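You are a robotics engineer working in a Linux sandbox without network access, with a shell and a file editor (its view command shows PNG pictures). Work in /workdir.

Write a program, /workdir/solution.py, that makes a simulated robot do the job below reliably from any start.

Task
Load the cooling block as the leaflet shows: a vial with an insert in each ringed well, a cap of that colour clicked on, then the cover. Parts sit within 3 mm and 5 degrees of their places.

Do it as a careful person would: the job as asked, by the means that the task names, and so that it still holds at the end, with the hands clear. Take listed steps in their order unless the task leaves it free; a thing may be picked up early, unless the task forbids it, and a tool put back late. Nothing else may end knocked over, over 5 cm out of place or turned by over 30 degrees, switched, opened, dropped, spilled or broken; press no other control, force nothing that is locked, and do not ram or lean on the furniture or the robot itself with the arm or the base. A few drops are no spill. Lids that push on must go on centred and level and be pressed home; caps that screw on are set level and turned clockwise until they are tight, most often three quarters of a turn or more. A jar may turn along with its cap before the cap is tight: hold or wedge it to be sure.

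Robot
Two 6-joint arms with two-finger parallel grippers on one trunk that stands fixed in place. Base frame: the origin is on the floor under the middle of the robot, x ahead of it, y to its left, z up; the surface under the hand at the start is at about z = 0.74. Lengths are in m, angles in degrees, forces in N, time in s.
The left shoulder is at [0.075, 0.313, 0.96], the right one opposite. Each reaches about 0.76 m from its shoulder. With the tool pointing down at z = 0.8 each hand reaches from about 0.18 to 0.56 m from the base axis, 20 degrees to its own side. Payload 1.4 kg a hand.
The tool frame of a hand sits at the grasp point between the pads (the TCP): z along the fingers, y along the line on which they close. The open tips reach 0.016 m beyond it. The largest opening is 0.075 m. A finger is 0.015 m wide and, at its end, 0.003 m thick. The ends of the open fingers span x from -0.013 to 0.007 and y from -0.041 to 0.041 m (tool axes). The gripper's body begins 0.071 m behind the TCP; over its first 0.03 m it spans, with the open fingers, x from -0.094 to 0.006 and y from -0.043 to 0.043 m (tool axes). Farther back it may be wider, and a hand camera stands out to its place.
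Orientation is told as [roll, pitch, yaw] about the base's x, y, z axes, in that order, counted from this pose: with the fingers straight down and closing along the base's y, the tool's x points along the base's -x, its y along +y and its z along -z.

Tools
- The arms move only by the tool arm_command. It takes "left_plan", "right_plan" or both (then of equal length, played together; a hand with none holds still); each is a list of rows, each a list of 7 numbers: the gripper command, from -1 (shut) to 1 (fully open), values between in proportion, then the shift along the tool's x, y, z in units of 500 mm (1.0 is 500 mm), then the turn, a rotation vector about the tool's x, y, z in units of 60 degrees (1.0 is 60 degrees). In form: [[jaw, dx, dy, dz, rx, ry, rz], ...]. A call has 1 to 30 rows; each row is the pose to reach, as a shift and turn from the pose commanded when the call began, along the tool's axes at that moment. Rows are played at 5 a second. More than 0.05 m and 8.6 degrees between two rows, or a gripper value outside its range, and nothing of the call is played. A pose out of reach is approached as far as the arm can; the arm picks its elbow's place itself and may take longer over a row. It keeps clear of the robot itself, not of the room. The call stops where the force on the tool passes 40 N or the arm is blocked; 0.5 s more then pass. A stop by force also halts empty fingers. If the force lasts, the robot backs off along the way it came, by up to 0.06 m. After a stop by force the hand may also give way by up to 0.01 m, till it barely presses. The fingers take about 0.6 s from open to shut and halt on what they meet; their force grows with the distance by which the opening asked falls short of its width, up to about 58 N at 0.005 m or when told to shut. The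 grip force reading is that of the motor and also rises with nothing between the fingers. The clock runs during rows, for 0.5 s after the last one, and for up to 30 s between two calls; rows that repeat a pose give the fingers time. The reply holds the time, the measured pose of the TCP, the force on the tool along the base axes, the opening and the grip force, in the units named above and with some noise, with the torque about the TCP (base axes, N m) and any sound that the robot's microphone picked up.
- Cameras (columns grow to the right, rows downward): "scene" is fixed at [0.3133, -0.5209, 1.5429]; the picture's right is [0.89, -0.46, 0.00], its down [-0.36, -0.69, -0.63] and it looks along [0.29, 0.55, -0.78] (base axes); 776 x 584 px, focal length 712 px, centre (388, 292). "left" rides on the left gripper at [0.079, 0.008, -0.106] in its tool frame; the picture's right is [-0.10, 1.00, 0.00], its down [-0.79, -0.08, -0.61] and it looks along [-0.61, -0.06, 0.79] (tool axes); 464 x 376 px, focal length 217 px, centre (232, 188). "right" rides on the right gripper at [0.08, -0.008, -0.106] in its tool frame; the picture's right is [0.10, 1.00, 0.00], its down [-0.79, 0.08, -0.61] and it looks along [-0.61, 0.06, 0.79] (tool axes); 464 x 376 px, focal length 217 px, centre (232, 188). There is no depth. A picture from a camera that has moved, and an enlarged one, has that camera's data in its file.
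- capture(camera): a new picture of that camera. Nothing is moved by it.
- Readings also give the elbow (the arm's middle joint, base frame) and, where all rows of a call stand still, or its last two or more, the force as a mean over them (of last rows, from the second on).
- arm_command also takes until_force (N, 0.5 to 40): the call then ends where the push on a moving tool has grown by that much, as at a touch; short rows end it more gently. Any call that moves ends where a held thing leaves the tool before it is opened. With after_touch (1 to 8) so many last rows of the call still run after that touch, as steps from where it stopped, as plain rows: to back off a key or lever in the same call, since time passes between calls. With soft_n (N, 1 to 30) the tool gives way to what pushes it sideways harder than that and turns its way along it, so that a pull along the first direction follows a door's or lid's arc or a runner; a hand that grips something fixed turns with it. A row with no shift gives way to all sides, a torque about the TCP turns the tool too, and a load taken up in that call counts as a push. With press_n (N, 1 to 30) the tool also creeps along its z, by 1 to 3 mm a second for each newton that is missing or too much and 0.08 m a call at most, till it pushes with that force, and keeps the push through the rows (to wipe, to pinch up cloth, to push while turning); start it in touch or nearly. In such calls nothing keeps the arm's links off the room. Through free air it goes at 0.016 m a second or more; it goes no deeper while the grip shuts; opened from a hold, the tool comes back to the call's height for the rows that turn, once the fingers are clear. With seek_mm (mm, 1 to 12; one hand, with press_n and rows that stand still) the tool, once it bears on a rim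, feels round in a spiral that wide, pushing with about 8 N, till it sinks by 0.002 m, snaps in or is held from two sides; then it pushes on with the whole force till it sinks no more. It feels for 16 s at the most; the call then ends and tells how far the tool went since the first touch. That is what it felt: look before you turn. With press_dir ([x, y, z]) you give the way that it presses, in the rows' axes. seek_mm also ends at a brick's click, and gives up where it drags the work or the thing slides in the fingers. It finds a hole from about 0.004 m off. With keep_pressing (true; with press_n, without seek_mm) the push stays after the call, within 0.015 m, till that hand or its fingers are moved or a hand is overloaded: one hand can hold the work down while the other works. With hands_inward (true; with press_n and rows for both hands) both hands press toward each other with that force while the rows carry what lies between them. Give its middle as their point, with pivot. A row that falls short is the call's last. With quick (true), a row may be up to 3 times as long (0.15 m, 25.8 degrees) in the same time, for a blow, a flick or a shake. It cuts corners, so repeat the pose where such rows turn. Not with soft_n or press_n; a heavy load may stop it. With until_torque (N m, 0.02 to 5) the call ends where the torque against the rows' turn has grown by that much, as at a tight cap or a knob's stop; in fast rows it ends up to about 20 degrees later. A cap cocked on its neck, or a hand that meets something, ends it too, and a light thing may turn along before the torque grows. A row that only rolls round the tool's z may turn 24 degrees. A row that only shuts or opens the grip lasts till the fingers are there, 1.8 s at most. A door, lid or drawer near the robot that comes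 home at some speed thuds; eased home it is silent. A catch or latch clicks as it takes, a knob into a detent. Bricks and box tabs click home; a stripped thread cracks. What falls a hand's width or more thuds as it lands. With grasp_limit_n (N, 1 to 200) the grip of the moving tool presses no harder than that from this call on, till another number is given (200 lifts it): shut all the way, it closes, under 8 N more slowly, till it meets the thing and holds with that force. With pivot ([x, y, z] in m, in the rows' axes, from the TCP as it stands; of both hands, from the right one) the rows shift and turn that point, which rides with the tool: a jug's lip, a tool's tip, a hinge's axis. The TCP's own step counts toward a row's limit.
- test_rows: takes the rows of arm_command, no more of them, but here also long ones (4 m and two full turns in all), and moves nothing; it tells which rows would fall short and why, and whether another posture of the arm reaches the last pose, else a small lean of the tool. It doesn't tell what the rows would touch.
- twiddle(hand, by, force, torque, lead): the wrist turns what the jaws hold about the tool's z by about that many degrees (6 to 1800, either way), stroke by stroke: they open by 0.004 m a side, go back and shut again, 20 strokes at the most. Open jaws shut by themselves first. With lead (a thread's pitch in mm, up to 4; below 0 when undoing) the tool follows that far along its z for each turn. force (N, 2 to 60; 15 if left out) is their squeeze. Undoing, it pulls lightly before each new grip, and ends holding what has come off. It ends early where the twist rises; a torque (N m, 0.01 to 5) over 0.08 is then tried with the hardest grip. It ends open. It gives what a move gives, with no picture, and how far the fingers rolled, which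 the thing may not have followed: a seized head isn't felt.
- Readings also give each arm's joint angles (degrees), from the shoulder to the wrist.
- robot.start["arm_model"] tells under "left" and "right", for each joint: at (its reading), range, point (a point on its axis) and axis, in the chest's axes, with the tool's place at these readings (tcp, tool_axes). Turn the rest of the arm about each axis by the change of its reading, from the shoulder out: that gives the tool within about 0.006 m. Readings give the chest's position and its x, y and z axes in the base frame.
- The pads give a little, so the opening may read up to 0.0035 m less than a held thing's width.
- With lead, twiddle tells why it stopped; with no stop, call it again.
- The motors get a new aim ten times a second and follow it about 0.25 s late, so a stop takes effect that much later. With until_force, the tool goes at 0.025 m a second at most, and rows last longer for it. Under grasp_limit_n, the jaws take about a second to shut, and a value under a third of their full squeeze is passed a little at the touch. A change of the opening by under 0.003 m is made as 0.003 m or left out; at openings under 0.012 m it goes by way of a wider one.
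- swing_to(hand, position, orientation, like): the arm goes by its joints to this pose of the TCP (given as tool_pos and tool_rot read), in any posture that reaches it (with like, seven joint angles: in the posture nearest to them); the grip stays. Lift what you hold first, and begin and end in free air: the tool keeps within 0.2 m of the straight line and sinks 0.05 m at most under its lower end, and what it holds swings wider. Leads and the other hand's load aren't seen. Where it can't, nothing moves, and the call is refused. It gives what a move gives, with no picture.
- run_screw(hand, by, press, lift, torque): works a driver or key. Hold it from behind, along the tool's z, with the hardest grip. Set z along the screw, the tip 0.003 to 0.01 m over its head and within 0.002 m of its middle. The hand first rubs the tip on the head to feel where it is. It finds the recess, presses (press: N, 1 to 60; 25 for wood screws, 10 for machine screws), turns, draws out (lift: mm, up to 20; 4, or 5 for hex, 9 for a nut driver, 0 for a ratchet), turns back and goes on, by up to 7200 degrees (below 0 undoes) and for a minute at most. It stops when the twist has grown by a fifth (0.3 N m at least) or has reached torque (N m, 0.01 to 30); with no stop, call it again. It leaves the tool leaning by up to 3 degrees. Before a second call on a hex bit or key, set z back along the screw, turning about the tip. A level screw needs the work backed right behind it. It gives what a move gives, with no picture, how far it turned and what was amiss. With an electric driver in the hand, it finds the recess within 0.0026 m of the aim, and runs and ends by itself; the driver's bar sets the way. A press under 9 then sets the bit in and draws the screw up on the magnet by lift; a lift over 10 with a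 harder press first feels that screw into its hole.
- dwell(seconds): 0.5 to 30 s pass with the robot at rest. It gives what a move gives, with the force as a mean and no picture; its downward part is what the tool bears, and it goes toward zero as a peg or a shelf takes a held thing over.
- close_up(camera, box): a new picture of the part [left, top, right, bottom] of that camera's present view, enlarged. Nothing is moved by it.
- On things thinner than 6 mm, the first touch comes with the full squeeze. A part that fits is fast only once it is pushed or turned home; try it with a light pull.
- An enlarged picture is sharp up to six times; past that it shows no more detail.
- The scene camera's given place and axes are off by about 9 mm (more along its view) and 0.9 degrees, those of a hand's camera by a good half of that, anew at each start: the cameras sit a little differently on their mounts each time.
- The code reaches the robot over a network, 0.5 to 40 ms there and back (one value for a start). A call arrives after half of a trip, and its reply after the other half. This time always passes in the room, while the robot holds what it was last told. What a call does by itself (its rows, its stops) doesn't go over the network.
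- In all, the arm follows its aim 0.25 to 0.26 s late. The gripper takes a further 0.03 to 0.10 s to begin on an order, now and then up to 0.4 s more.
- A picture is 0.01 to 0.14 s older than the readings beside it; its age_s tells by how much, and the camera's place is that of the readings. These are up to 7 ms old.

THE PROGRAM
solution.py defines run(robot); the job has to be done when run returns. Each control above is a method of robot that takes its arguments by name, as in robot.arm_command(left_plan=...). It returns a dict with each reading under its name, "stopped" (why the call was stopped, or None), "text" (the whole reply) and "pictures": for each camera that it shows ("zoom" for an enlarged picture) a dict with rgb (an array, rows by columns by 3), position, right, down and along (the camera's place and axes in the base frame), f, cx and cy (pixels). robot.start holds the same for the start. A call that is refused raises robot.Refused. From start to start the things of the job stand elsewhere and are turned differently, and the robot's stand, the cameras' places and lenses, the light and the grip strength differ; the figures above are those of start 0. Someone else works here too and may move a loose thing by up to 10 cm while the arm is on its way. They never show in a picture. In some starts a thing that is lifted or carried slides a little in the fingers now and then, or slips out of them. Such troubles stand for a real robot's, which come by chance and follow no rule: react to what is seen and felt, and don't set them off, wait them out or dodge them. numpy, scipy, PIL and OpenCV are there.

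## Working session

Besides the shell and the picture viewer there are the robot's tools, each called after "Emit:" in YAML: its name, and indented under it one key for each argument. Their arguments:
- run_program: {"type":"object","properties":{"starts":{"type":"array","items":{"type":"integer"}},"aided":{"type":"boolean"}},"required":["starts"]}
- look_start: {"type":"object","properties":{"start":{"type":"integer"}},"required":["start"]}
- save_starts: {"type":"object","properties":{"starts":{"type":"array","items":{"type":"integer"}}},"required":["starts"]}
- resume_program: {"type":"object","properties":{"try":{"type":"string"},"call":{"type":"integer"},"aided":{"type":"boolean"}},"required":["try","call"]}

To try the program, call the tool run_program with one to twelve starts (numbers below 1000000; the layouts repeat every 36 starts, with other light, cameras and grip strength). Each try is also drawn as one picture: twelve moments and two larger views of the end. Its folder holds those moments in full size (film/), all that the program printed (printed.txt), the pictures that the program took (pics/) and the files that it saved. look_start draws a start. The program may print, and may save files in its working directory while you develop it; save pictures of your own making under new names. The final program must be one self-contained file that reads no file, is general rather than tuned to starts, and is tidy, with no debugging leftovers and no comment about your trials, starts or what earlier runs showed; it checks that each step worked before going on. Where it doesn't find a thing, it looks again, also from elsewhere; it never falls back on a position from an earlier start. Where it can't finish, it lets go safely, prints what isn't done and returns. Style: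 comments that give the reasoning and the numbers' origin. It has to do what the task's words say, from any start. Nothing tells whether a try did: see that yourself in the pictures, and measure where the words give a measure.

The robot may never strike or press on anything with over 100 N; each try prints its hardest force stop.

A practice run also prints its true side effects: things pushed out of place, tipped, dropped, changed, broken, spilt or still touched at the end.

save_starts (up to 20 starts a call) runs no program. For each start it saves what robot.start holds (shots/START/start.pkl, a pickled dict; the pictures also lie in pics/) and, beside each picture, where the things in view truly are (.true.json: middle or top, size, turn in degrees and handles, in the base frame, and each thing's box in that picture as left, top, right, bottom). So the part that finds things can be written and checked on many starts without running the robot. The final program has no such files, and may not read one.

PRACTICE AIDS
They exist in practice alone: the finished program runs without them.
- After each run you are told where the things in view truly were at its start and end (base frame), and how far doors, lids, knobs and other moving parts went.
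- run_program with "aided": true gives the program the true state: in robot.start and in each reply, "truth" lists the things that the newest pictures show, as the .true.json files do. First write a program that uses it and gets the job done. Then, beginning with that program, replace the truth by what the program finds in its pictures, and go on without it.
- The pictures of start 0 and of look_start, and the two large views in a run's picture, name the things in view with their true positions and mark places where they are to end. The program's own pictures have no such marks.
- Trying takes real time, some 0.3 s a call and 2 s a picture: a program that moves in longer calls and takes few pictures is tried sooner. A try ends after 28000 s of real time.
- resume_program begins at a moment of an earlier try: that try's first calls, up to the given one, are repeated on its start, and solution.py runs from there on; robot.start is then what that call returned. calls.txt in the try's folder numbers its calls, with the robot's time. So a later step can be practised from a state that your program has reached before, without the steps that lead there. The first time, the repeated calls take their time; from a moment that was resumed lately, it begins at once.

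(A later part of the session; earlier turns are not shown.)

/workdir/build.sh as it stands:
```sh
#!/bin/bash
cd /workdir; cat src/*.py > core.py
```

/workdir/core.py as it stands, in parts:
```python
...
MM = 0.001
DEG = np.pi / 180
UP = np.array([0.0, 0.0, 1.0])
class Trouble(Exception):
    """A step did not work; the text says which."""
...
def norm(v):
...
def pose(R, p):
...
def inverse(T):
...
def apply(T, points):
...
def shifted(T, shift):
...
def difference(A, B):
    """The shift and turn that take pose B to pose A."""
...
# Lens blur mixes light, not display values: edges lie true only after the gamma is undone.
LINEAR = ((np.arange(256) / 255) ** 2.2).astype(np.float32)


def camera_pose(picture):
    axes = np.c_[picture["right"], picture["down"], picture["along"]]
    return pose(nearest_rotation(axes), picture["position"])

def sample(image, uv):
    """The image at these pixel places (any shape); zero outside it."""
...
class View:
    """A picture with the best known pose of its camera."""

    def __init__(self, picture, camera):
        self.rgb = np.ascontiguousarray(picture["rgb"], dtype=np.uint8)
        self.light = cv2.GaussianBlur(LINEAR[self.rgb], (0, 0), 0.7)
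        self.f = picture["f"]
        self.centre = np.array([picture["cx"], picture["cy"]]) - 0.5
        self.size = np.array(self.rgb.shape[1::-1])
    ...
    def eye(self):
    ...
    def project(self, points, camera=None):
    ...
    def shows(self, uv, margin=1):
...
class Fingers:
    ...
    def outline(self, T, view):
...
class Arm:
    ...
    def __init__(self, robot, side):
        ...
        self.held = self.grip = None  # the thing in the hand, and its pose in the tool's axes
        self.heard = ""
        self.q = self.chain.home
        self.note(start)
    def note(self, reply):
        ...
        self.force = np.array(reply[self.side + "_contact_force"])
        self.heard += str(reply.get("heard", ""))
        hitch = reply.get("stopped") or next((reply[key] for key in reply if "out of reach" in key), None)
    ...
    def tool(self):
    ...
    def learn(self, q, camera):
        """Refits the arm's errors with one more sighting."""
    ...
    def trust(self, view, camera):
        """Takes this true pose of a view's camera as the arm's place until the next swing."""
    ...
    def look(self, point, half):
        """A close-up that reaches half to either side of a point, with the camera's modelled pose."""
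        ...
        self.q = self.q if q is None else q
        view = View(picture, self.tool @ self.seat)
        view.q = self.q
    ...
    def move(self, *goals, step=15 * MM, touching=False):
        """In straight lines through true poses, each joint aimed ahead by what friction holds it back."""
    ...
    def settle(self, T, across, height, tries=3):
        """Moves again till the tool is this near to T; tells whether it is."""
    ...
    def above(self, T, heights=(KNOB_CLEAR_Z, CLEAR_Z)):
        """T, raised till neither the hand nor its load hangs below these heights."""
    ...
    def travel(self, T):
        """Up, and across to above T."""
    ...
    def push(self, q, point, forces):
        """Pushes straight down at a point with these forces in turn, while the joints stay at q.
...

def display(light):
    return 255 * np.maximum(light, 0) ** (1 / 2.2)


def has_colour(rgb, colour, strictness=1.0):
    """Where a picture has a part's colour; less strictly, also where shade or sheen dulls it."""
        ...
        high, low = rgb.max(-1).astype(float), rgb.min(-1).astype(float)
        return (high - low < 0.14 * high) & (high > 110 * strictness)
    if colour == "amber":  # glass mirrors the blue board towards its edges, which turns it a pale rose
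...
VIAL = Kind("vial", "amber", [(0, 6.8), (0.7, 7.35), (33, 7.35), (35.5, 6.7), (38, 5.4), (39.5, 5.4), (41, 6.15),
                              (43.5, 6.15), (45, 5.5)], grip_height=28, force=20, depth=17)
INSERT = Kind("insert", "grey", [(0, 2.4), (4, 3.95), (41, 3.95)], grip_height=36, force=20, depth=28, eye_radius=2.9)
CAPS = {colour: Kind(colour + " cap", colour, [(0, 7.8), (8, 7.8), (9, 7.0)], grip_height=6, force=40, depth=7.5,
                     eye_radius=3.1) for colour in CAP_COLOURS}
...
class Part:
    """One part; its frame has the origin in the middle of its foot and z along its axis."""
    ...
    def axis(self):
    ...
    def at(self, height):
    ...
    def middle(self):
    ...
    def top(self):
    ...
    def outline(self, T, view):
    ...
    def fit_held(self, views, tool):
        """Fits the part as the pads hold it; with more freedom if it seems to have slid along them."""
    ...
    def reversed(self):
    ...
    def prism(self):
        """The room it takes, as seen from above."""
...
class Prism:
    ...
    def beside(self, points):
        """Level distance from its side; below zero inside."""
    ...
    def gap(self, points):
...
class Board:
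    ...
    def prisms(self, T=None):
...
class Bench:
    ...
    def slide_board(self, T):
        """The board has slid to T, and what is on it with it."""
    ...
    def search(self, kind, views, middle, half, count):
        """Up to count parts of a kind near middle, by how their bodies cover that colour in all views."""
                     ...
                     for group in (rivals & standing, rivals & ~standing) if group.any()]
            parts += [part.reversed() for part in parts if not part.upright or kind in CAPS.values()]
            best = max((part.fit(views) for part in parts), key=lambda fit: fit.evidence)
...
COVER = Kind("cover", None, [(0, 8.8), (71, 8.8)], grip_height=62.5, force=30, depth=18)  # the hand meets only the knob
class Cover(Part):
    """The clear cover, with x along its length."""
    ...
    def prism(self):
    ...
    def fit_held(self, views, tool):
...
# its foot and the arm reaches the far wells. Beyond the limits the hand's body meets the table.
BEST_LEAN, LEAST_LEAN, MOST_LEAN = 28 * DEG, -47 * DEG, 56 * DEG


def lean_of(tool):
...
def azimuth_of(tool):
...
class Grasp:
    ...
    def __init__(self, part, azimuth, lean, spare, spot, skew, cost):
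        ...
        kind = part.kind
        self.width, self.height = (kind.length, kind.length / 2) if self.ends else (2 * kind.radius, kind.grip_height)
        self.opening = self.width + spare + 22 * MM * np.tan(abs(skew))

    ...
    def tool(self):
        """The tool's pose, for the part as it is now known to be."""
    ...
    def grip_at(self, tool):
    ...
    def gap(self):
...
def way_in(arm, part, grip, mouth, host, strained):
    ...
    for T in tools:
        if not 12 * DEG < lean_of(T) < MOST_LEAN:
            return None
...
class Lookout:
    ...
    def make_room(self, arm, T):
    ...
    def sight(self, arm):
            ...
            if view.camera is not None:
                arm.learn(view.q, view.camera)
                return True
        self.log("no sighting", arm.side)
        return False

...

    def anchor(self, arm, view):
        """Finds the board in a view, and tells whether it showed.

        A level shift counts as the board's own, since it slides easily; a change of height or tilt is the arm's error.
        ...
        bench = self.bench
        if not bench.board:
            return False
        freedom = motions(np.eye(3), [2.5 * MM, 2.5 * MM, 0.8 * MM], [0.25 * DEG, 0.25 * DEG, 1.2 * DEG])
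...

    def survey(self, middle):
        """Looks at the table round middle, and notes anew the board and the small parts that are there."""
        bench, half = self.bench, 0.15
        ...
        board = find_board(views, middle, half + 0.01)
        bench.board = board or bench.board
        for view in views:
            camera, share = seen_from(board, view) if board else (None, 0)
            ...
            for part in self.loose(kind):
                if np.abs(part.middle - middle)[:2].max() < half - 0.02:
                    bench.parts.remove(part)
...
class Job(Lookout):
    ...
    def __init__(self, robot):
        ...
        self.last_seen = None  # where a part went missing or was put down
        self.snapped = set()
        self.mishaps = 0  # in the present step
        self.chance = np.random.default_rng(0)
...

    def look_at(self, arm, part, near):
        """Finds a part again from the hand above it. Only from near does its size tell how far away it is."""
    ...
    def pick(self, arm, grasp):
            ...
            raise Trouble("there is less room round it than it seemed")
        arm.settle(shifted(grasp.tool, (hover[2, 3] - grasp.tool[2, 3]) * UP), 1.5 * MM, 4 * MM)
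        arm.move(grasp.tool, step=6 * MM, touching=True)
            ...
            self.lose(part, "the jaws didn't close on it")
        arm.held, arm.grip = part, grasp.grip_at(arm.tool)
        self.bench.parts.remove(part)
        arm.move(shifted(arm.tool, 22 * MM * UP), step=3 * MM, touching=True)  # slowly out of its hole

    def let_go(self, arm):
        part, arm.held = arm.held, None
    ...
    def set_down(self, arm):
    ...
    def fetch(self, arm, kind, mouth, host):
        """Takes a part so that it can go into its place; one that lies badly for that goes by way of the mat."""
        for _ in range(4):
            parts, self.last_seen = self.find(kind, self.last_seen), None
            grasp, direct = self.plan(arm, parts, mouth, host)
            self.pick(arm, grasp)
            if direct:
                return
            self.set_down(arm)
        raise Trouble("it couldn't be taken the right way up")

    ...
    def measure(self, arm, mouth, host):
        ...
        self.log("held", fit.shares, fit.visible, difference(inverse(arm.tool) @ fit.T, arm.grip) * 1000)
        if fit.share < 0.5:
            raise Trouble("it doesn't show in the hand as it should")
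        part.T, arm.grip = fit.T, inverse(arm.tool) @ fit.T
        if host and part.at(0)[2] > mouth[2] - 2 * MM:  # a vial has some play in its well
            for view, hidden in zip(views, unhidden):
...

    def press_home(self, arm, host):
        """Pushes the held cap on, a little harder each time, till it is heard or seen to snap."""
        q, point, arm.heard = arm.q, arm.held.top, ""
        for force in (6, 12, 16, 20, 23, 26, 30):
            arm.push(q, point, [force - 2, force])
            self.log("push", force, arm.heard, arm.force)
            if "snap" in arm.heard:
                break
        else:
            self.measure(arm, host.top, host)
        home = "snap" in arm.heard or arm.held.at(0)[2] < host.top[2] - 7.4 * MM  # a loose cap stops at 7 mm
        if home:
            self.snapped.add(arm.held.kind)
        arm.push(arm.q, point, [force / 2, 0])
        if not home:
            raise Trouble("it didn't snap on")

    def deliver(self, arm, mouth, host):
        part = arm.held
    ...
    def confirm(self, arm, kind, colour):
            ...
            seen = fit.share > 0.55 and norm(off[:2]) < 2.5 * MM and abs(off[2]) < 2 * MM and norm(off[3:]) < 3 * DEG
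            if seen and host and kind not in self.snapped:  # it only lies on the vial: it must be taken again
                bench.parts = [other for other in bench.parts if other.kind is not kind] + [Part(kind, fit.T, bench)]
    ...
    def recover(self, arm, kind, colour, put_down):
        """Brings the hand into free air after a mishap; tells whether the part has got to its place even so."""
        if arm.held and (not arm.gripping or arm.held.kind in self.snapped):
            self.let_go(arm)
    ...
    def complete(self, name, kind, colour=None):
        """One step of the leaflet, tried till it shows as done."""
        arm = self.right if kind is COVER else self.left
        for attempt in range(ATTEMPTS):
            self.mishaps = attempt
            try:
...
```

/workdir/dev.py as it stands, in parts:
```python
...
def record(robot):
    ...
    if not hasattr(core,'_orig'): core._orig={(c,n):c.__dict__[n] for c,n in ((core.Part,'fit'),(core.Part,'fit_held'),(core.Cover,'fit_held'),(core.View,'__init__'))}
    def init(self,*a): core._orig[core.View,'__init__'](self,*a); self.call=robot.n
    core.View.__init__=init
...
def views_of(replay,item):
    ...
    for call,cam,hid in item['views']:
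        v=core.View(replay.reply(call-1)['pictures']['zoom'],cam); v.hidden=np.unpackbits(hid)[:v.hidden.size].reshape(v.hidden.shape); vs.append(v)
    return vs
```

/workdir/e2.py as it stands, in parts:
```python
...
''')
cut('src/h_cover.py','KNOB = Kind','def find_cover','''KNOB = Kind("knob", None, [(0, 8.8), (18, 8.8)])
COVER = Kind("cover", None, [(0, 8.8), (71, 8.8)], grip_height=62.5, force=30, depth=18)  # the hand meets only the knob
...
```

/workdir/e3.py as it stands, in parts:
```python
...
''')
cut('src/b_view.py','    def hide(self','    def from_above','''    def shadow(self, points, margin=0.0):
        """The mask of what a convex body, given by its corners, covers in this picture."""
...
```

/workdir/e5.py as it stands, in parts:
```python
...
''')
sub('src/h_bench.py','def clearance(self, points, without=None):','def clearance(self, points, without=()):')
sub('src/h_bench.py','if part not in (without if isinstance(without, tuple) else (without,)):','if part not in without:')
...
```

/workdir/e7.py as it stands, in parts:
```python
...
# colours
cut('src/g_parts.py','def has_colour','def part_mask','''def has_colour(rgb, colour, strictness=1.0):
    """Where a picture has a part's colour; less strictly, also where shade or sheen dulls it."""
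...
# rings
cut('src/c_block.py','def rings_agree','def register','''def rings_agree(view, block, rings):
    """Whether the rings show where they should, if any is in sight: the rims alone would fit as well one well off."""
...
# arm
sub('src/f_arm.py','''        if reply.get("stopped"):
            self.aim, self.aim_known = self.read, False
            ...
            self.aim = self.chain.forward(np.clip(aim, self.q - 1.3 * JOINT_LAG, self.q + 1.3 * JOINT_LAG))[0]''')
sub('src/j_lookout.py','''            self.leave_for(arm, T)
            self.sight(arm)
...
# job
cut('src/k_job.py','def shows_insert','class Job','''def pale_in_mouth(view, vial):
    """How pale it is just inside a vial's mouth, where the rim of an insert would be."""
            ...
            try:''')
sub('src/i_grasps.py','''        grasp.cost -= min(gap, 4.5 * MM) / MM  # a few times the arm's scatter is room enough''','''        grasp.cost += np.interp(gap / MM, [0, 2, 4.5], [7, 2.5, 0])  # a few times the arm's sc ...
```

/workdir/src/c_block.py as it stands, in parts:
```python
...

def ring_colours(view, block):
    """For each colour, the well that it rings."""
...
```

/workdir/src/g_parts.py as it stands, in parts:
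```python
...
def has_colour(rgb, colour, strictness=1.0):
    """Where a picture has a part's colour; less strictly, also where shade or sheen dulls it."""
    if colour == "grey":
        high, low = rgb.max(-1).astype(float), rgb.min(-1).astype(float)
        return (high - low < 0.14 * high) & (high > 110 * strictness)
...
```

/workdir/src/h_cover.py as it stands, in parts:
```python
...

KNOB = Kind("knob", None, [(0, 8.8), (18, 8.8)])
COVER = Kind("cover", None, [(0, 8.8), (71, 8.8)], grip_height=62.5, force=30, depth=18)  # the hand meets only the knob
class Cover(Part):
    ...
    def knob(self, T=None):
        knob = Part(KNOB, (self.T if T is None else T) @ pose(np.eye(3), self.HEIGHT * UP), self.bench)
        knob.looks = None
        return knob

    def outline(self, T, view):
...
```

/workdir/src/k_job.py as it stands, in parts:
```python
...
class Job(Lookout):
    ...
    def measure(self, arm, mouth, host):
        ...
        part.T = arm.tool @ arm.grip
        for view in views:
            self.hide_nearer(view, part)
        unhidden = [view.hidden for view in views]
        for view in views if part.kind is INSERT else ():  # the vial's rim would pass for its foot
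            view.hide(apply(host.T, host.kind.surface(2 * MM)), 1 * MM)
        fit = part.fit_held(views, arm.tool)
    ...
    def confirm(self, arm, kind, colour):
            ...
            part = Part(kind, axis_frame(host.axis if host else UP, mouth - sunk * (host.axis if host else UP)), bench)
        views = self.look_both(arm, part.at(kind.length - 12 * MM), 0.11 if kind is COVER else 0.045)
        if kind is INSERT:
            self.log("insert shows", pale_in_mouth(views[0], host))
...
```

```bash
cd /workdir && cat > e8.py <<'EOF'
from ed import *
# white balance
sub('src/b_view.py','''LINEAR = ((np.arange(256) / 255) ** 2.2).astype(np.float32)
''','''LINEAR = ((np.arange(256) / 255) ** 2.2).astype(np.float32)


def display(light):
    return 255 * np.maximum(light, 0) ** (1 / 2.2)
''')
sub('src/g_parts.py','''def display(light):
    return 255 * np.maximum(light, 0) ** (1 / 2.2)


''','')
sub('src/b_view.py','''    """A picture with the best known pose of its camera."""

    def __init__(self, picture, camera):
        self.rgb = np.ascontiguousarray(picture["rgb"], dtype=np.uint8)
''','''    """A picture, freed of its colour cast, with the best known pose of its camera."""

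    def __init__(self, picture, camera, cast=1.0):
        self.rgb = np.ascontiguousarray(np.clip(np.round(picture["rgb"] / cast), 0, 255), dtype=np.uint8)
''')
sub('src/c_block.py','def ring_colours','''def colour_cast(view, block):
    """How far each colour channel is from neutral on the bare grey between the wells."""
    uv = view.project(apply(block, WELLS.reshape(4, 6, 3)[1:, 1:].reshape(-1, 3) - [WELL_PITCH / 2, WELL_PITCH / 2, 0]))
    rgb = sample(view.rgb, uv)[view.shows(uv)].astype(float)
    rgb = rgb[(rgb.max(1) < 250) & (rgb.min(1) > 60)]
    return np.median(rgb / rgb.mean(1, keepdims=True), axis=0) if len(rgb) > 4 else np.ones(3)


def ring_colours''')
sub('src/f_arm.py','''        self.f = picture["f"]
''','''        self.f, self.cast = picture["f"], np.ones(3)
''')
sub('src/f_arm.py','View(picture, self.tool @ self.seat)','View(picture, self.tool @ self.seat, self.cast)')
sub('src/j_lookout.py','''                arm.learn(view.q, view.camera)
                return True''','''                arm.learn(view.q, view.camera)
                if len(arm.sightings) < 4:
                    arm.cast = arm.cast * colour_cast(view, block)
                return True''')
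sub('src/g_parts.py','''        return (high - low < 0.14 * high) & (high > 110 * strictness)''','''        return (high - low < (0.24 - 0.1 * strictness) * high) & (high > 110 * strictness)''')
sub('dev.py',"def init(self,*a): core._orig[core.View,'__init__'](self,*a); self.call=robot.n","def init(self,*a): core._orig[core.View,'__init__'](self,*a); self.call=(robot.n,a[2] if len(a)>2 else 1.0)")
sub('dev.py',"""        v=core.View(replay.reply(call-1)['pictures']['zoom'],cam);""","""        call,cast=call if isinstance(call,tuple) else (call,1.0)
        v=core.View(replay.reply(call-1)['pictures']['zoom'],cam,cast);""")
# either end
sub('src/h_bench.py','if not part.upright or kind in CAPS.values()]','if not part.upright or kind is not INSERT]')
sub('src/i_grasps.py','''        self.width, self.height = (kind.length, kind.length / 2) if self.ends else (2 * kind.radius, kind.grip_height)
''','''        height = kind.grip_height if part.axis[2] > -0.7 else kind.length - kind.grip_height
        self.width, self.height = (kind.length, kind.length / 2) if self.ends else (2 * kind.radius, height)
''')
sub('src/i_grasps.py','''BEST_LEAN, LEAST_LEAN, MOST_LEAN = 28 * DEG, -47 * DEG, 56 * DEG
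''','''BEST_LEAN, LEAST_LEAN, MOST_LEAN = 28 * DEG, -47 * DEG, 56 * DEG
MOST_PRESSING_LEAN = 39 * DEG  # beyond it the wrist gives way so far that the robot takes the arm for blocked
''')
sub('src/i_grasps.py','''        if not 12 * DEG < lean_of(T) < MOST_LEAN:''','''        if not 12 * DEG < lean_of(T) < (MOST_PRESSING_LEAN if part.kind in CAPS.values() else MOST_LEAN):''')
cut('src/k_job.py','    def look_at','        arm.settle(shifted(grasp.tool','''    def look_at(self, arm, grasp, near):
        """Finds a part again from the hand above it, and tells whether the grasp still suits it."""
        part, kind = grasp.part, grasp.part.kind
        view = self.look(arm, part.middle, 0.11 if kind is COVER else 0.07)
        anchored = kind is not COVER and self.anchor(arm, view)
        self.hide_nearer(view, part)
        first = Part(kind, part.T, self.bench)
        height = 2.5 * MM if near and not anchored else 0.5 * MM  # only from near does its size tell its distance
        for loose in (0.7, 2.5, 0.7):
            fit = part.fit([view], loose, height * max(loose, 1))
            part.T = fit.T
            if fit.share > 0.7 and loose < 1:
                break
        self.log("look", part.kind.name, anchored, fit.share, fit.visible, difference(fit.T, first.T) * 1000)
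        if kind is not COVER:
            turned = part.reversed().fit([view], 0.7, height)
            self.log("reversed", turned.evidence - fit.evidence)
            fit = turned if turned.evidence > fit.evidence + 10 else fit
        if fit.share < 0.5:
            part.T = first.T
            self.lose(part, "it isn't where it was")
        part.T = fit.T
        if kind is not COVER:  # it rests where it did, so a change of height is the arm's error
            lift = (first.middle[2] - part.middle[2]) * UP
            part.T = shifted(part.T, lift)
            arm.trust(view, shifted(view.camera, lift))
        return part.axis @ first.axis > 0 and grasp.gap() > -1.5 * MM

    def pick(self, arm, grasp):
        """Takes a part, unless a closer look shows that it needs another grasp; tells whether it did."""
        part, kind = grasp.part, grasp.part.kind
        self.log("== pick", kind.name, "az", azimuth_of(grasp.tool) / DEG, "lean", lean_of(grasp.tool) / DEG, grasp.opening,
                 grasp.pad * 1000, "gap", grasp.gap() * 1000, "cost", grasp.cost)
        self.make_room(arm, grasp.tool)
        arm.opening = grasp.opening
        arm.travel(grasp.tool)
        if not self.look_at(arm, grasp, near=False):
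            return False
        hover = arm.above(grasp.tool, max(part.top[2], part.prism().top) + 5 * MM)
        arm.move(shifted(hover, (arm.tool[2, 3] - hover[2, 3]) * UP), hover, step=8 * MM)
        if not self.look_at(arm, grasp, near=True):
            return False
''')
sub('src/k_job.py','''        arm.held, arm.grip = part, grasp.grip_at(arm.tool)
''','''        arm.held, arm.grip, arm.heard = part, grasp.grip_at(arm.tool), ""
''')
sub('src/k_job.py','''# slowly out of its hole
''','''# slowly out of its hole
        return True
''')
sub('src/k_job.py','''        for _ in range(4):
            parts, self.last_seen''','''        for _ in range(6):
            parts, self.last_seen''')
sub('src/k_job.py','''            self.pick(arm, grasp)
            if direct:
                return
            self.set_down(arm)
''','''            if self.pick(arm, grasp):
                if direct:
                    return
                self.set_down(arm)
''')
sub('src/k_job.py','''        if fit.share < 0.5:
            raise Trouble("it doesn't show in the hand as it should")
        part.T, arm.grip = fit.T, inverse(arm.tool) @ fit.T
''','''        if part.kind in (VIAL, INSERT) and apart > 10 * MM:  # both its ends are in sight
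            turned = part.reversed().fit_held(views, arm.tool)
            self.log("reversed", turned.evidence - fit.evidence)
            fit = turned if turned.evidence > fit.evidence + 20 else fit
        if fit.share < 0.45:
            raise Trouble("it doesn't show in the hand as it should")
        part.T, arm.grip = fit.T, inverse(arm.tool) @ fit.T
        if not part.upright:
            raise Trouble("it isn't upright in the hand")
''')
# snap
cut('src/k_job.py','    def press_home','    def deliver','''    def press_home(self, arm, host):
        """Pushes the held cap on, a little harder each time, till it is heard or seen to snap."""
        q, point = arm.q, arm.held.top
        for force in (6, 12, 16, 19, 22, 25, 28):
            arm.push(q, point, [force - 2, force])
            self.log("push", force, arm.heard, arm.force)
            if arm.snapped:
                break
        else:
            self.measure(arm, host.top, host)
            arm.snapped = arm.held.at(0)[2] < host.top[2] - 7.4 * MM  # a loose cap stops at 7 mm
        arm.push(arm.q, point, [force / 2, 0])
        if not arm.snapped:
            raise Trouble("it didn't snap on")

''')
sub('src/k_job.py','arm.held, arm.grip, arm.heard = part, grasp.grip_at(arm.tool), ""','arm.held, arm.grip, arm.snapped = part, grasp.grip_at(arm.tool), False')
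sub('src/k_job.py','self.log("push", force, arm.heard, arm.force)','self.log("push", force, arm.snapped, arm.force)')
sub('src/k_job.py','''        self.snapped = set()
''','')
sub('src/k_job.py','if seen and host and kind not in self.snapped:','if seen and host and not arm.snapped:')
sub('src/k_job.py','(not arm.gripping or arm.held.kind in self.snapped)','(arm.snapped or not arm.gripping)')
sub('src/k_job.py','''        arm = self.right if kind is COVER else self.left
''','''        arm = self.right if kind is COVER else self.left
        arm.snapped = False
''')
sub('src/f_arm.py','''        self.heard = ""
''','''        self.snapped = False  # whether what it last took has snapped on
''')
sub('src/f_arm.py','''        self.heard += str(reply.get("heard", ""))''','''        self.snapped |= "snap" in str(reply.get("heard"))''')
# survey: only anchored views replace what is known
sub('src/j_lookout.py','''    def survey(self, middle):
        """Looks at the table round middle, and notes anew the board and the small parts that are there."""''','''    def survey(self, middle):
        """Looks for the missing small parts round middle. If the board is there, all on and near it is noted anew."""''')
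sub('src/j_lookout.py','''                if np.abs(part.middle - middle)[:2].max() < half - 0.02:''','''                if board and np.abs(part.middle - middle)[:2].max() < half - 0.02:''')
sub('src/j_lookout.py','''        bench.board = board or bench.board
''','''        if board and bench.board:
            bench.slide_board(board.T)
        bench.board = bench.board or board
''')
EOF
python e8.py && ./build.sh && cat > t21.py <<'EOF'
"""re-run recorded fits with the present code: shares and shifts against the recorded fit"""
import sys,pickle,core,dev,harness,glob,re
from core import *
np.set_printoptions(precision=2,suppress=True,linewidth=200)
pat=sys.argv[1]
for d in sys.argv[2:]:
    d=sorted(glob.glob(f'runs/*_start{d}'))[-1]
    r=harness.Replay(d); data=pickle.load(open(d+'/fits.pkl','rb')); rows={}
    for it in data:
        p=it['part']; tag=f"{p.kind.name[-3:] if 'cap' in p.kind.name else p.kind.name}/{it['who']}"
        if not re.search(pat,tag): continue
        vs=dev.views_of(r,it); fit=getattr(p,it['name'])(vs,*it['a'],**it['k'])
        rows.setdefault(tag,[]).append((it['n'],it['fit'].share,fit.share,norm(fit.T[:3,3]-it['fit'].T[:3,3])*1000))
    for tag,x in rows.items():
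        x=np.array(x); o=x[np.argsort(x[:,2])[:3]]
        print(d[-9:],tag,len(x),'old %.2f new %.2f'%(np.median(x[:,1]),np.median(x[:,2])),'worst',' '.join('%d:%.2f>%.2f(%.1f)'%tuple(v) for v in o))
EOF
OMP_NUM_THREADS=1 python t21.py . 80 73 107
```

```text
2_start80 vial/look_at 6 old 0.94 new 0.94 worst 134:0.90>0.90(0.0) 68:0.91>0.91(0.0) 104:0.91>0.91(0.0)
2_start80 vial/measure 15 old 0.86 new 0.86 worst 96:0.74>0.74(0.0) 155:0.76>0.76(0.0) 126:0.82>0.82(0.0)
2_start80 vial/confirm 3 old 0.73 new 0.73 worst 160:0.71>0.71(0.0) 131:0.73>0.73(0.0) 101:0.90>0.90(0.0)
2_start80 insert/look_at 33 old 0.56 new 0.99 worst 337:0.26>0.28(0.6) 283:0.41>0.39(0.1) 165:0.85>0.84(0.0)
2_start80 insert/measure 11 old 0.57 new 0.92 worst 176:0.56>0.85(0.5) 227:0.49>0.87(0.5) 172:0.48>0.87(8.3)
2_start73 vial/look_at 8 old 0.89 new 0.89 worst 157:0.73>0.73(0.0) 159:0.73>0.73(0.0) 129:0.75>0.75(0.0)
2_start73 vial/measure 15 old 0.83 new 0.83 worst 176:0.49>0.49(0.0) 184:0.54>0.54(0.0) 173:0.54>0.54(0.0)
2_start73 vial/confirm 4 old 0.68 new 0.68 worst 192:0.53>0.53(0.0) 199:0.55>0.55(0.0) 126:0.81>0.81(0.0)
2_start73 insert/look_at 6 old 0.94 new 0.94 worst 228:0.82>0.84(0.1) 252:0.85>0.86(0.1) 204:0.90>0.90(0.0)
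2_start73 insert/measure 30 old 0.89 new 0.89 worst 321:0.85>0.85(0.0) 294:0.85>0.85(0.0) 271:0.86>0.85(0.0)
_start107 vial/look_at 6 old 0.93 new 0.93 worst 97:0.88>0.88(0.0) 72:0.92>0.92(0.0) 70:0.92>0.92(0.0)
_start107 vial/measure 12 old 0.87 new 0.87 worst 138:0.81>0.81(0.0) 144:0.82>0.82(0.0) 89:0.84>0.84(0.0)
_start107 vial/confirm 3 old 0.74 new 0.74 worst 149:0.73>0.73(0.0) 123:0.74>0.74(0.0) 94:0.87>0.87(0.0)
_start107 insert/look_at 6 old 0.94 new 0.95 worst 177:0.82>0.85(0.1) 200:0.86>0.88(0.1) 154:0.94>0.94(0.0)
_start107 insert/measure 9 old 0.91 new 0.90 worst 216:0.88>0.88(0.0) 190:0.89>0.89(0.0) 164:0.90>0.90(0.0)
_start107 cap/look_at 8 old 0.83 new 0.83 worst 374:0.74>0.74(0.0) 344:0.77>0.77(0.0) 346:0.82>0.82(0.0)
_start107 cap/measure 18 old 0.89 new 0.89 worst 239:0.78>0.78(0.0) 360:0.82>0.82(0.0) 387:0.83>0.83(0.0)
_start107 cap/confirm 4 old 0.93 new 0.93 worst 332:0.00>0.00(0.0) 371:0.92>0.92(0.0) 402:0.93>0.93(0.0)
_start107 cover/look_at 2 old 0.85 new 0.85 worst 406:0.84>0.84(0.0) 404:0.87>0.87(0.0)
_start107 cover/measure 5 old 0.68 new 0.68 worst 426:0.62>0.62(0.0) 423:0.67>0.67(0.0) 430:0.68>0.68(0.0)
_start107 cover/confirm 1 old 0.59 new 0.59 worst 440:0.59>0.59(0.0)
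```

```bash
cd /workdir && python - <<'EOF'
from ed import *
sub('src/k_job.py','anchored = kind is not COVER and self.anchor(arm, view)','anchored = kind is not COVER and self.anchor(arm, view, part.middle)')
sub('src/j_lookout.py','''    def anchor(self, arm, view):
        """Finds the board in a view, and tells whether it showed.
''','''    def anchor(self, arm, view, point):
        """Finds the board in a view of a point on or beside it, and tells whether it showed.
''')
sub('src/j_lookout.py','''        if not bench.board:
            return False''','''        if not bench.board or bench.board.prisms()[0].beside(point) > 30 * MM:
            return False''')
EOF
./build.sh; cat > t22.py <<'EOF'
import sys,pickle,core,dev,harness,glob,re,viz
from core import *
from mont import mont
np.set_printoptions(precision=2,suppress=True,linewidth=200)
for d in sys.argv[1:]:
    d=sorted(glob.glob(f'runs/*_start{d}'))[-1]
    r=harness.Replay(d); data=pickle.load(open(d+'/fits.pkl','rb')); ims=[]
    for it in data:
        p=it['part']
        if (p.kind is COVER and it['who']!='look_at'):
            vs=dev.views_of(r,it); b=p.bench
            c=Cover(shifted(b.block,-COVER.depth*UP),b); f=c.fit(vs,0.5,0.7*MM)
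            print(it['n'],it['who'],(it['fit'].T[2,3]-c.T[2,3])*1000//1,'seated model',f.shares,round(f.share,2),difference(f.T,c.T)*1000)
            if it['who']=='confirm' or len(ims)==0: ims+=[viz.draw(v,[(c.outline(it['fit'].T,v)[0],(0,255,255))],2) for v in vs]
    mont(ims,'v/m.png',2,0.9)
EOF
OMP_NUM_THREADS=1 python t22.py 107
```

```text
420 measure 58.0 seated model [0.34 0.53] 0.44 [ -3.05  -2.37  -0.98 -13.21   6.38 -14.72]
423 measure 19.0 seated model [0.55 0.42] 0.49 [  0.52   0.78  -0.2  -18.24  19.99 -14.67]
426 measure 18.0 seated model [0.44 0.5 ] 0.47 [-2.32  0.85 -0.7  -3.39 -9.88  5.36]
430 measure 17.0 seated model [0.49 0.45] 0.47 [ 0.58 -0.21  0.37 -1.07  6.49 -0.6 ]
434 measure 13.0 seated model [0.47 0.45] 0.46 [  1.16  -0.07   0.49   5.9  -19.61   2.27]
440 confirm -1.0 seated model [0.49 0.69] 0.59 [ 0.57  0.99 -0.02  0.34  1.55 -1.31]
```

View /workdir/v/m.png

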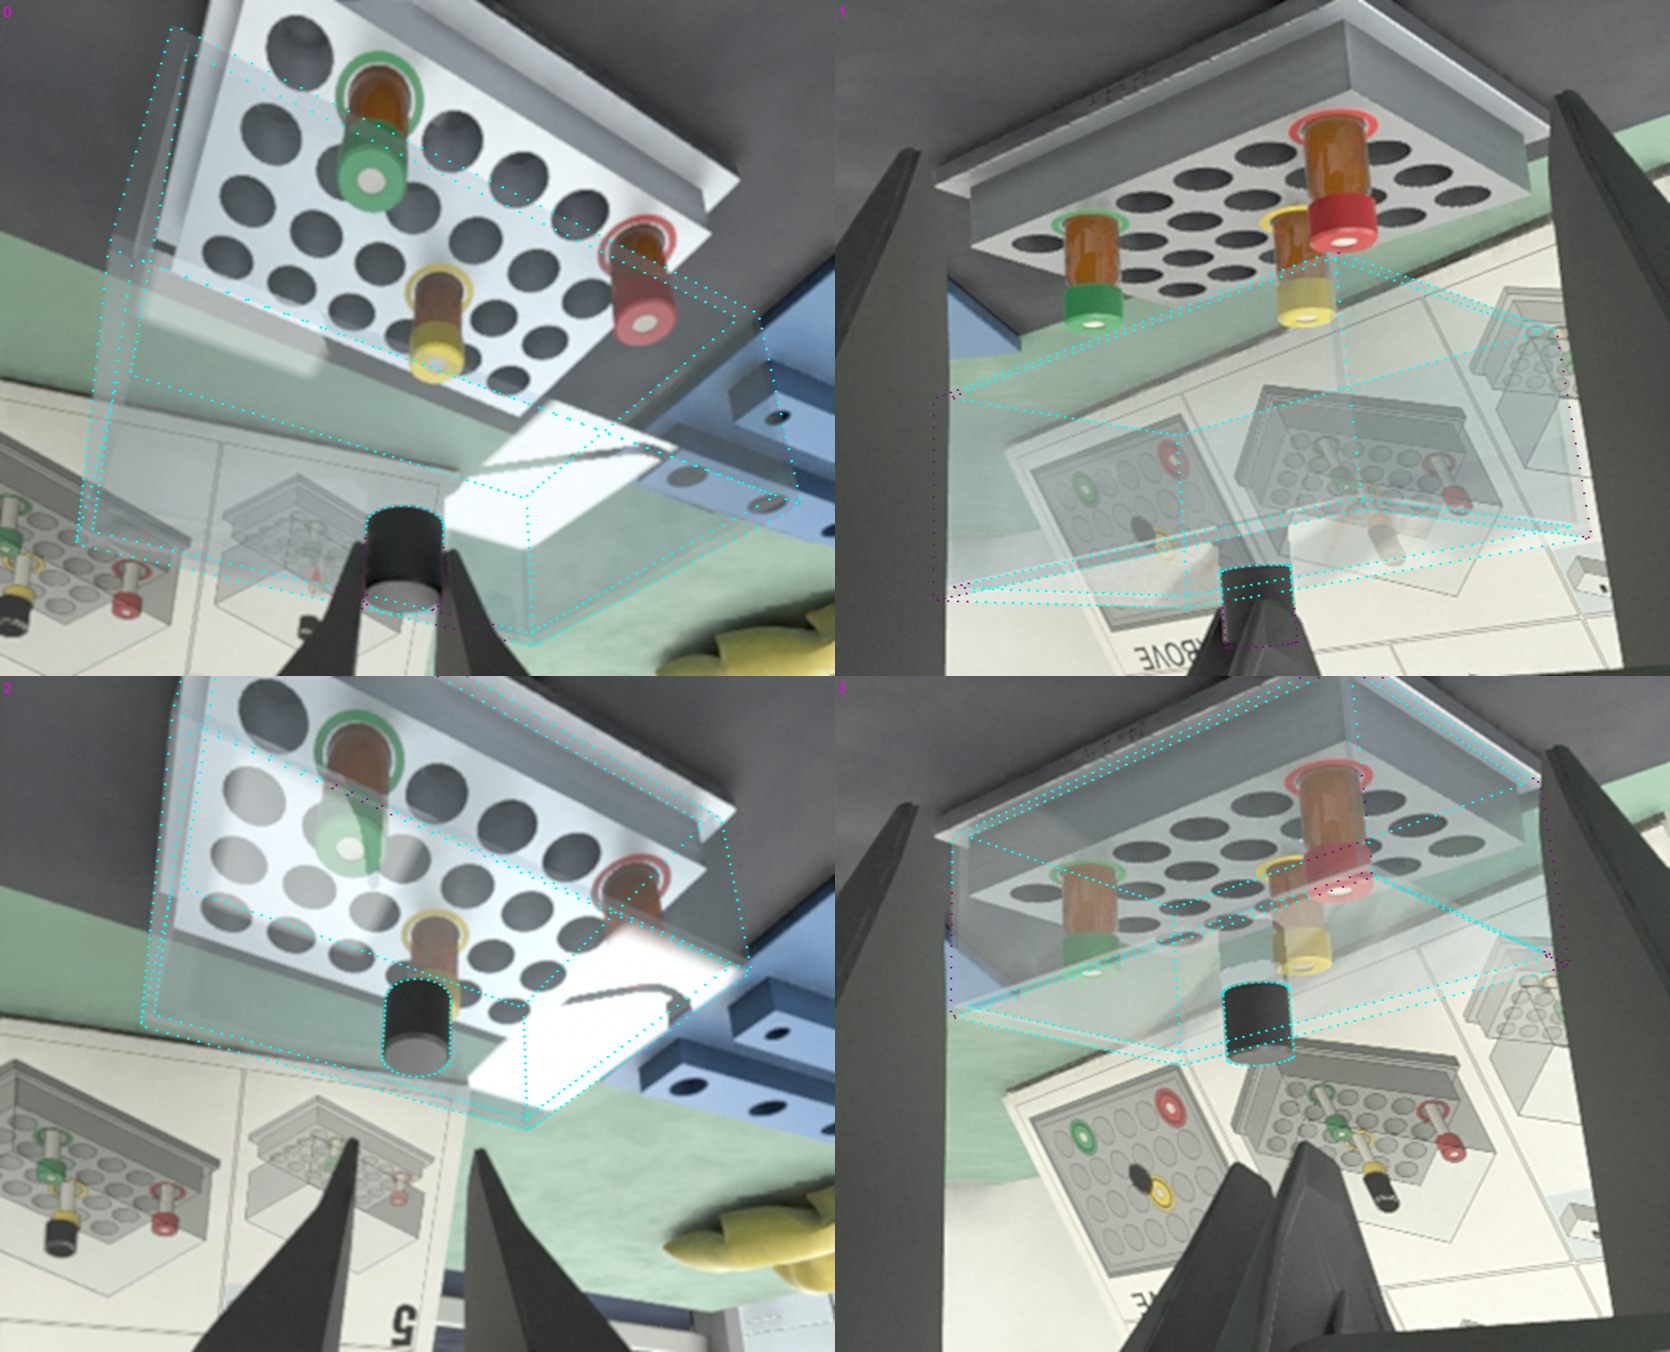

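```bash
cd /workdir && python - <<'EOF'
from ed import *
sub('src/h_cover.py','KNOB = Kind("knob", None,','KNOB = Kind("knob", "black",')
sub('src/h_cover.py','''        knob = Part(KNOB, (self.T if T is None else T) @ pose(np.eye(3), self.HEIGHT * UP), self.bench)
        knob.looks = None
        return knob
''','''        return Part(KNOB, (self.T if T is None else T) @ pose(np.eye(3), self.HEIGHT * UP), self.bench)
''')
sub('src/g_parts.py','''    if colour == "grey":
        high''','''    if colour == "black":
        return rgb.max(-1) < 50 / strictness
    if colour == "grey":
        high''')
sub('src/k_job.py','''        views = self.look_both(arm, part.at(kind.length - 12 * MM), 0.11 if kind is COVER else 0.045)
''','''        views = self.look_both(arm, part.at(kind.length - 20 * MM), 0.08 if kind is COVER else 0.048)
''')
sub('src/k_job.py','''            for view in views:
                self.hide_nearer(view, part)
            fit = part.fit(views, 0.5, 0.7 * MM)
            off = difference(fit.T, part.T)
''','''            sign = part.knob() if kind is COVER else part  # the cover's own edges are too faint to be sure of
            for view in views:
                self.hide_nearer(view, sign)
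            fit = sign.fit(views, 0.5, 0.7 * MM)
            off = difference(fit.T, sign.T)
''')
sub('src/k_job.py','if seen and host and not arm.snapped:','if seen and kind in CAPS.values() and not arm.snapped:')
sub('t22.py',"f=c.fit(vs,0.5,0.7*MM)","f=c.knob().fit(vs,0.5,0.7*MM)")
sub('t22.py',"difference(f.T,c.T)","difference(f.T,c.knob().T)")
EOF
./build.sh; export OMP_NUM_THREADS=1; python t22.py 107; cat t13.py | head -30; time python t13.py 2>&1 | tail -20
```

```text
420 measure 58.0 seated model [0.2  0.06] 0.13 [ 0.96 -1.3  -0.9  -4.21  1.42 -0.  ]
423 measure 19.0 seated model [0.14 0.22] 0.18 [-0.4  -1.97  4.58  1.4  -5.04 -0.  ]
426 measure 18.0 seated model [0.13 0.27] 0.2 [  0.26  -1.52   1.53   6.88 -13.91   0.  ]
430 measure 17.0 seated model [0.14 0.25] 0.2 [ 1.2  -0.14  1.05 -4.54  0.33  0.  ]
434 measure 13.0 seated model [0.18 0.4 ] 0.29 [ 0.07 -0.29  1.61 -6.27  1.03  0.  ]
440 confirm -1.0 seated model [0.75 0.8 ] 0.78 [ 0.53  0.88 -0.07  0.29 -3.87  0.  ]
from t12 import *
import time,sys
np.set_printoptions(precision=2,suppress=True,linewidth=200)
ims=[];labs=[]
for s in (39,101,50,64,55,60,66):
    views,block,T=load(s); b=Bench(); b.block=block; t=time.time()
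    c=find_cover(views[:3],flat(block[:3,3])+[0,-.2,0],0.17,b)
    if c is None: print(s,None); continue
    tr=truthpose(block,T)
    def rep(C): return np.r_[(apply(C,0.0355*UP)-apply(tr,0.0355*UP))*1000,wrap(bearing(C[:3,0])-bearing(tr[:3,0]),np.pi)/DEG,np.arccos(C[2,2])/DEG]
    print(s,rep(c.T),'tilt',T['clear block cover']['tilt'],round(time.time()-t,1))
    for v in views[3:]:
        f=c.fit([v]); print('     ',f.share,rep(f.T))
    ims.append(viz.draw(views[-1],[(c.outline(f.T,views[-1])[0],(255,0,0))],1.5,1)); labs.append(str(s))
mont(ims,'v/m.png',4,0.57,labs)
      0.9136960600375235 [5.27 1.15 0.34 0.39 4.43]
      0.8271119842829077 [ 0.52 -1.23  0.08  0.27  4.88]
101 [-4.5  -1.69 -6.4   0.39  5.25] tilt 5 1.7
      0.4906054279749478 [-7.19 -1.7  -6.49  0.37  4.89]
      0.7819420783645656 [1.39 1.59 0.01 0.   4.82]
50 [-0.24 -1.68 -0.06  0.02  5.78] tilt 6 1.4
      0.9005524861878453 [ 0.11 -1.89 -0.93 -0.18  5.32]
      0.8344086021505376 [-1.54 -2.11 -1.06 -0.35  5.54]
64 [-13.64 -27.36  -0.86  -8.04   6.19] tilt 6 1.7
      0.8398692810457516 [-15.87 -33.03  -0.31  -8.21   6.28]
      0.79296875 [-14.87 -27.97   0.15  -8.35   6.02]
55 [-0.82 -1.02 -1.08  0.09  4.35] tilt 5 6.3
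      0.87893864013267 [-3.18 -1.57 -0.24 -0.07  4.52]
      0.7909090909090909 [-2.59 -3.99 -0.78 -0.17  4.55]
60 [ 0.19 -0.16 -2.26  0.14  5.53] tilt 5 1.6
      0.8097345132743363 [ 0.26  0.42 -1.49 -0.18  5.49]
      0.7784810126582279 [-0.06 -2.01 -2.53  0.    5.67]
66 [-0.43 -1.69 -0.79  0.43  0.51] tilt 0 1.5
      0.8628884826325411 [ 0.29 -1.5  -0.06  0.36  0.32]
      0.7796901893287436 [-0.3  -2.25  0.42  0.36  0.37]
real	0m25.697s
user	0m24.085s
sys	0m1.579s
```

Emit:
run_program:
  starts: [109,137,91,116]

```text
start 109: the program ran to its end; ended at 550 s after 421 calls; force stops 0; side effects: none; picture: runs/023_start109/film.png
truly, at the start (base frame, m): amber vial middle [0.535, 0.239, 0.77], turned -91.0 degrees; vial insert middle [0.491, 0.24, 0.768], turned -91.0 degrees; amber vial middle [0.534, 0.194, 0.77], turned -91.0 degrees; vial insert middle [0.49, 0.195, 0.768], turned -91.0 degrees; amber vial middle [0.523, 0.103, 0.747], turned -10.0 degrees; vial insert middle [0.49, 0.15, 0.768], turned -91.0 degrees; clear block cover middle [0.497, -0.23, 0.783], turned -166.0 degrees; red snap cap middle [0.45, 0.151, 0.752], turned -91.0 degrees; yellow snap cap middle [0.451, 0.241, 0.752], turned -91.0 degrees; green snap cap middle [0.45, 0.196, 0.752], turned -91.0 degrees; vial cooling block middle [0.49, -0.01, 0.753], turned -90.0 degrees; cover board middle [0.498, -0.191, 0.744], turned -84.0 degrees; vial board middle [0.498, 0.195, 0.752], turned -91.0 degrees; yellow duster middle [0.608, 0.396, 0.757], its own corners [[0.501, 0.466, 0.741], [0.504, 0.364, 0.741], [0.697, 0.387, 0.741], [0.648, 0.505, 0.741]], 33% lying open; vial set leaflet middle [0.706, -0.002, 0.873], turned -85.0 degrees
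truly, at the end (base frame, m): amber vial middle [0.46, -0.04, 0.77], turned -118.0 degrees; vial insert middle [0.46, -0.04, 0.771], turned -127.0 degrees; amber vial middle [0.5, 0.0, 0.77], turned -106.0 degrees; vial insert middle [0.46, 0.04, 0.771], turned -101.0 degrees; amber vial middle [0.46, 0.04, 0.77], turned 64.0 degrees; vial insert middle [0.5, 0.0, 0.771], turned -108.0 degrees; clear block cover middle [0.49, -0.01, 0.783], turned -90.0 degrees; red snap cap middle [0.46, 0.04, 0.79], turned -102.0 degrees; yellow snap cap middle [0.5, 0.0, 0.79], turned -109.0 degrees; green snap cap middle [0.46, -0.04, 0.79], turned -113.0 degrees; vial board middle [0.499, 0.195, 0.752], turned -91.0 degrees; cover board middle [0.498, -0.191, 0.744], turned -84.0 degrees; yellow duster middle [0.608, 0.396, 0.757], its own corners [[0.501, 0.466, 0.741], [0.504, 0.364, 0.741], [0.697, 0.387, 0.741], [0.648, 0.505, 0.741]], 33% lying open; vial cooling block middle [0.49, -0.01, 0.753], turned -90.0 degrees
the vial in the red well: it found no way there; nothing moved
done 417 303

start 137: the program ran to its end; ended at 319 s after 335 calls; force stops 0; side effects: none; picture: runs/023_start137/film.png
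truly, at the start (base frame, m): amber vial middle [0.569, 0.318, 0.77], turned -91.0 degrees; vial insert middle [0.525, 0.319, 0.768], turned -91.0 degrees; amber vial middle [0.568, 0.273, 0.77], turned -91.0 degrees; vial insert middle [0.524, 0.274, 0.768], turned -91.0 degrees; amber vial middle [0.568, 0.228, 0.77], turned -91.0 degrees; vial insert middle [0.524, 0.229, 0.768], turned -91.0 degrees; clear block cover middle [0.546, -0.075, 0.78], turned 13.0 degrees; red snap cap middle [0.484, 0.229, 0.752], turned -91.0 degrees; yellow snap cap middle [0.485, 0.319, 0.752], turned -91.0 degrees; green snap cap middle [0.482, 0.287, 0.752], turned 108.0 degrees; vial board middle [0.532, 0.274, 0.752], turned -91.0 degrees; vial cooling block middle [0.54, 0.09, 0.753], turned -90.0 degrees; cover board middle [0.547, -0.129, 0.744], turned -85.0 degrees; yellow duster middle [0.658, 0.496, 0.757], its own corners [[0.551, 0.566, 0.741], [0.555, 0.463, 0.741], [0.747, 0.487, 0.741], [0.698, 0.605, 0.741]], 33% lying open
truly, at the end (base frame, m): amber vial middle [0.51, 0.14, 0.77], turned -107.0 degrees; vial insert middle [0.526, 0.319, 0.768], turned -91.0 degrees; amber vial middle [0.51, 0.06, 0.77], turned -113.0 degrees; vial insert middle [0.525, 0.274, 0.768], turned -91.0 degrees; amber vial middle [0.55, 0.1, 0.77], turned -99.0 degrees; vial insert middle [0.524, 0.229, 0.768], turned -91.0 degrees; clear block cover middle [0.546, -0.075, 0.78], turned 13.0 degrees; red snap cap middle [0.484, 0.229, 0.752], turned -91.0 degrees; yellow snap cap middle [0.486, 0.319, 0.752], turned -91.0 degrees; green snap cap middle [0.483, 0.287, 0.752], turned 108.0 degrees; cover board middle [0.547, -0.129, 0.744], turned -85.0 degrees; vial cooling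 block middle [0.54, 0.09, 0.753], turned -90.0 degrees; vial board middle [0.533, 0.274, 0.752], turned -91.0 degrees; vial set leaflet middle [0.79, 0.049, 0.873], turned -104.0 degrees; yellow duster middle [0.658, 0.496, 0.757], its own corners [[0.551, 0.566, 0.741], [0.555, 0.463, 0.741], [0.747, 0.487, 0.741], [0.698, 0.605, 0.741]], 33% lying open
the insert in the yellow well: the right arm can't reach [ 0.36 -0.33  0.98]
the insert in the yellow well: the right arm can't reach [ 0.36 -0.33  0.98]
the insert in the yellow well: the right arm can't reach [ 0.36 -0.33  0.98]
the insert in the yellow well: the right arm can't reach [ 0.36 -0.33  0.98]
the insert in the yellow well: the right arm can't reach [ 0.36 -0.33  0.98]
the insert in the yellow well: the right arm can't reach [ 0.36 -0.33  0.98]
the insert in the yellow well: the right arm can't reach [ 0.36 -0.33  0.98]
the insert in the yellow well: the right arm can't reach [ 0.36 -0.33  0.98]
Traceback (most recent call last):
  File "/workdir/dev.py", line 43, in run
    dump(job,r,k); job.log('#### step',k,step[0],round(time.time()-t0)); job.complete(*step)
                                                                         ~~~~~~~~~~~~^^^^^^^
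  File "/workdir/core.py", line 2074, in complete
    raise Trouble(f"{ATTEMPTS} attempts failed")
core.Trouble: 8 attempts failed

clearing the right hand: the right arm can't reach [ 0.36 -0.33  0.98]

start 91: the program ran to its end; ended at 211 s after 184 calls; force stops 0; side effects: none; picture: runs/023_start91/film.png
truly, at the start (base frame, m): amber vial middle [0.576, 0.185, 0.77], turned -90.0 degrees; vial insert middle [0.532, 0.185, 0.768], turned -90.0 degrees; amber vial middle [0.576, 0.14, 0.77], turned -90.0 degrees; vial insert middle [0.532, 0.14, 0.768], turned -90.0 degrees; amber vial middle [0.563, 0.049, 0.747], turned -8.0 degrees; vial insert middle [0.532, 0.095, 0.768], turned -90.0 degrees; clear block cover middle [0.535, -0.324, 0.781], turned -87.0 degrees; red snap cap middle [0.492, 0.095, 0.752], turned -90.0 degrees; yellow snap cap middle [0.502, 0.189, 0.752], turned 127.0 degrees; green snap cap middle [0.502, 0.155, 0.752], turned -173.0 degrees; vial cooling block middle [0.54, -0.06, 0.753], turned -90.0 degrees; cover board middle [0.482, -0.28, 0.744], turned -86.0 degrees; vial board middle [0.54, 0.14, 0.752], turned -90.0 degrees
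truly, at the end (base frame, m): amber vial middle [0.51, -0.091, 0.77], turned -113.0 degrees; amber vial middle [0.55, -0.051, 0.77], turned -103.0 degrees; vial insert middle [0.532, 0.14, 0.768], turned -90.0 degrees; amber vial middle [0.563, 0.049, 0.747], turned -8.0 degrees; vial insert middle [0.532, 0.095, 0.768], turned -90.0 degrees; clear block cover middle [0.535, -0.324, 0.781], turned -87.0 degrees; red snap cap middle [0.492, 0.095, 0.752], turned -90.0 degrees; green snap cap middle [0.502, 0.155, 0.752], turned -173.0 degrees; cover board middle [0.482, -0.28, 0.744], turned -86.0 degrees; vial board middle [0.54, 0.14, 0.752], turned -90.0 degrees; yellow duster middle [0.658, 0.346, 0.757], its own corners [[0.551, 0.416, 0.741], [0.555, 0.313, 0.741], [0.747, 0.337, 0.741], [0.698, 0.455, 0.741]], 33% lying open; vial cooling block middle [0.54, -0.06, 0.753], turned -90.0 degrees
the vial in the red well: the left arm can't reach [0.57 0.06 0.85]
the vial in the red well: the left arm can't reach [0.57 0.06 0.85]
the vial in the red well: the left arm can't reach [0.57 0.06 0.85]
the vial in the red well: the left arm can't reach [0.57 0.06 0.85]
the vial in the red well: the left arm can't reach [0.57 0.06 0.85]
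the vial in the red well: the left arm can't reach [0.57 0.06 0.85]
the vial in the red well: the left arm can't reach [0.57 0.06 0.85]
the vial in the red well: the left arm can't reach [0.57 0.06 0.85]
Traceback (most recent call last):
  File "/workdir/dev.py", line 43, in run
    dump(job,r,k); job.log('#### step',k,step[0],round(time.time()-t0)); job.complete(*step)
                                                                         ~~~~~~~~~~~~^^^^^^^
  File "/workdir/core.py", line 2074, in complete
    raise Trouble(f"{ATTEMPTS} attempts failed")
core.Trouble: 8 attempts failed

start 116: the program ran to its end; ended at 535 s after 409 calls; force stops 0; side effects: none; picture: runs/023_start116/film.png
truly, at the start (base frame, m): amber vial middle [0.523, 0.247, 0.77], turned -81.0 degrees; vial insert middle [0.48, 0.241, 0.768], turned -81.0 degrees; amber vial middle [0.53, 0.203, 0.77], turned -81.0 degrees; vial insert middle [0.487, 0.196, 0.768], turned -81.0 degrees; amber vial middle [0.537, 0.159, 0.77], turned -81.0 degrees; vial insert middle [0.494, 0.152, 0.768], turned -81.0 degrees; clear block cover middle [0.5, -0.166, 0.782], turned -95.0 degrees; red snap cap middle [0.454, 0.145, 0.752], turned -81.0 degrees; yellow snap cap middle [0.44, 0.234, 0.752], turned -81.0 degrees; green snap cap middle [0.447, 0.19, 0.752], turned -81.0 degrees; vial cooling block middle [0.49, -0.01, 0.753], turned -90.0 degrees; cover board middle [0.474, -0.212, 0.744], turned -97.0 degrees; vial board middle [0.495, 0.197, 0.752], turned -81.0 degrees
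truly, at the end (base frame, m): amber vial middle [0.46, -0.04, 0.77], turned -108.0 degrees; amber vial middle [0.5, 0.0, 0.77], turned -102.0 degrees; vial insert middle [0.459, 0.04, 0.771], turned -110.0 degrees; amber vial middle [0.46, 0.04, 0.77], turned -92.0 degrees; vial insert middle [0.459, -0.04, 0.771], turned -115.0 degrees; clear block cover middle [0.491, -0.009, 0.783], turned -90.0 degrees; red snap cap middle [0.46, 0.04, 0.79], turned -88.0 degrees; yellow snap cap middle [0.5, 0.0, 0.79], turned -78.0 degrees; green snap cap middle [0.46, -0.04, 0.79], turned -99.0 degrees; cover board middle [0.474, -0.212, 0.744], turned -97.0 degrees; vial board middle [0.495, 0.197, 0.752], turned -81.0 degrees; yellow duster middle [0.608, 0.396, 0.757], its own corners [[0.501, 0.466, 0.741], [0.505, 0.363, 0.741], [0.697, 0.387, 0.741], [0.648, 0.505, 0.741]], 33% lying open; vial cooling block middle [0.49, -0.01, 0.753], turned -90.0 degrees
the yellow cap: it couldn't be taken the right way up
the yellow cap: it couldn't be taken the right way up
done 405 312
```

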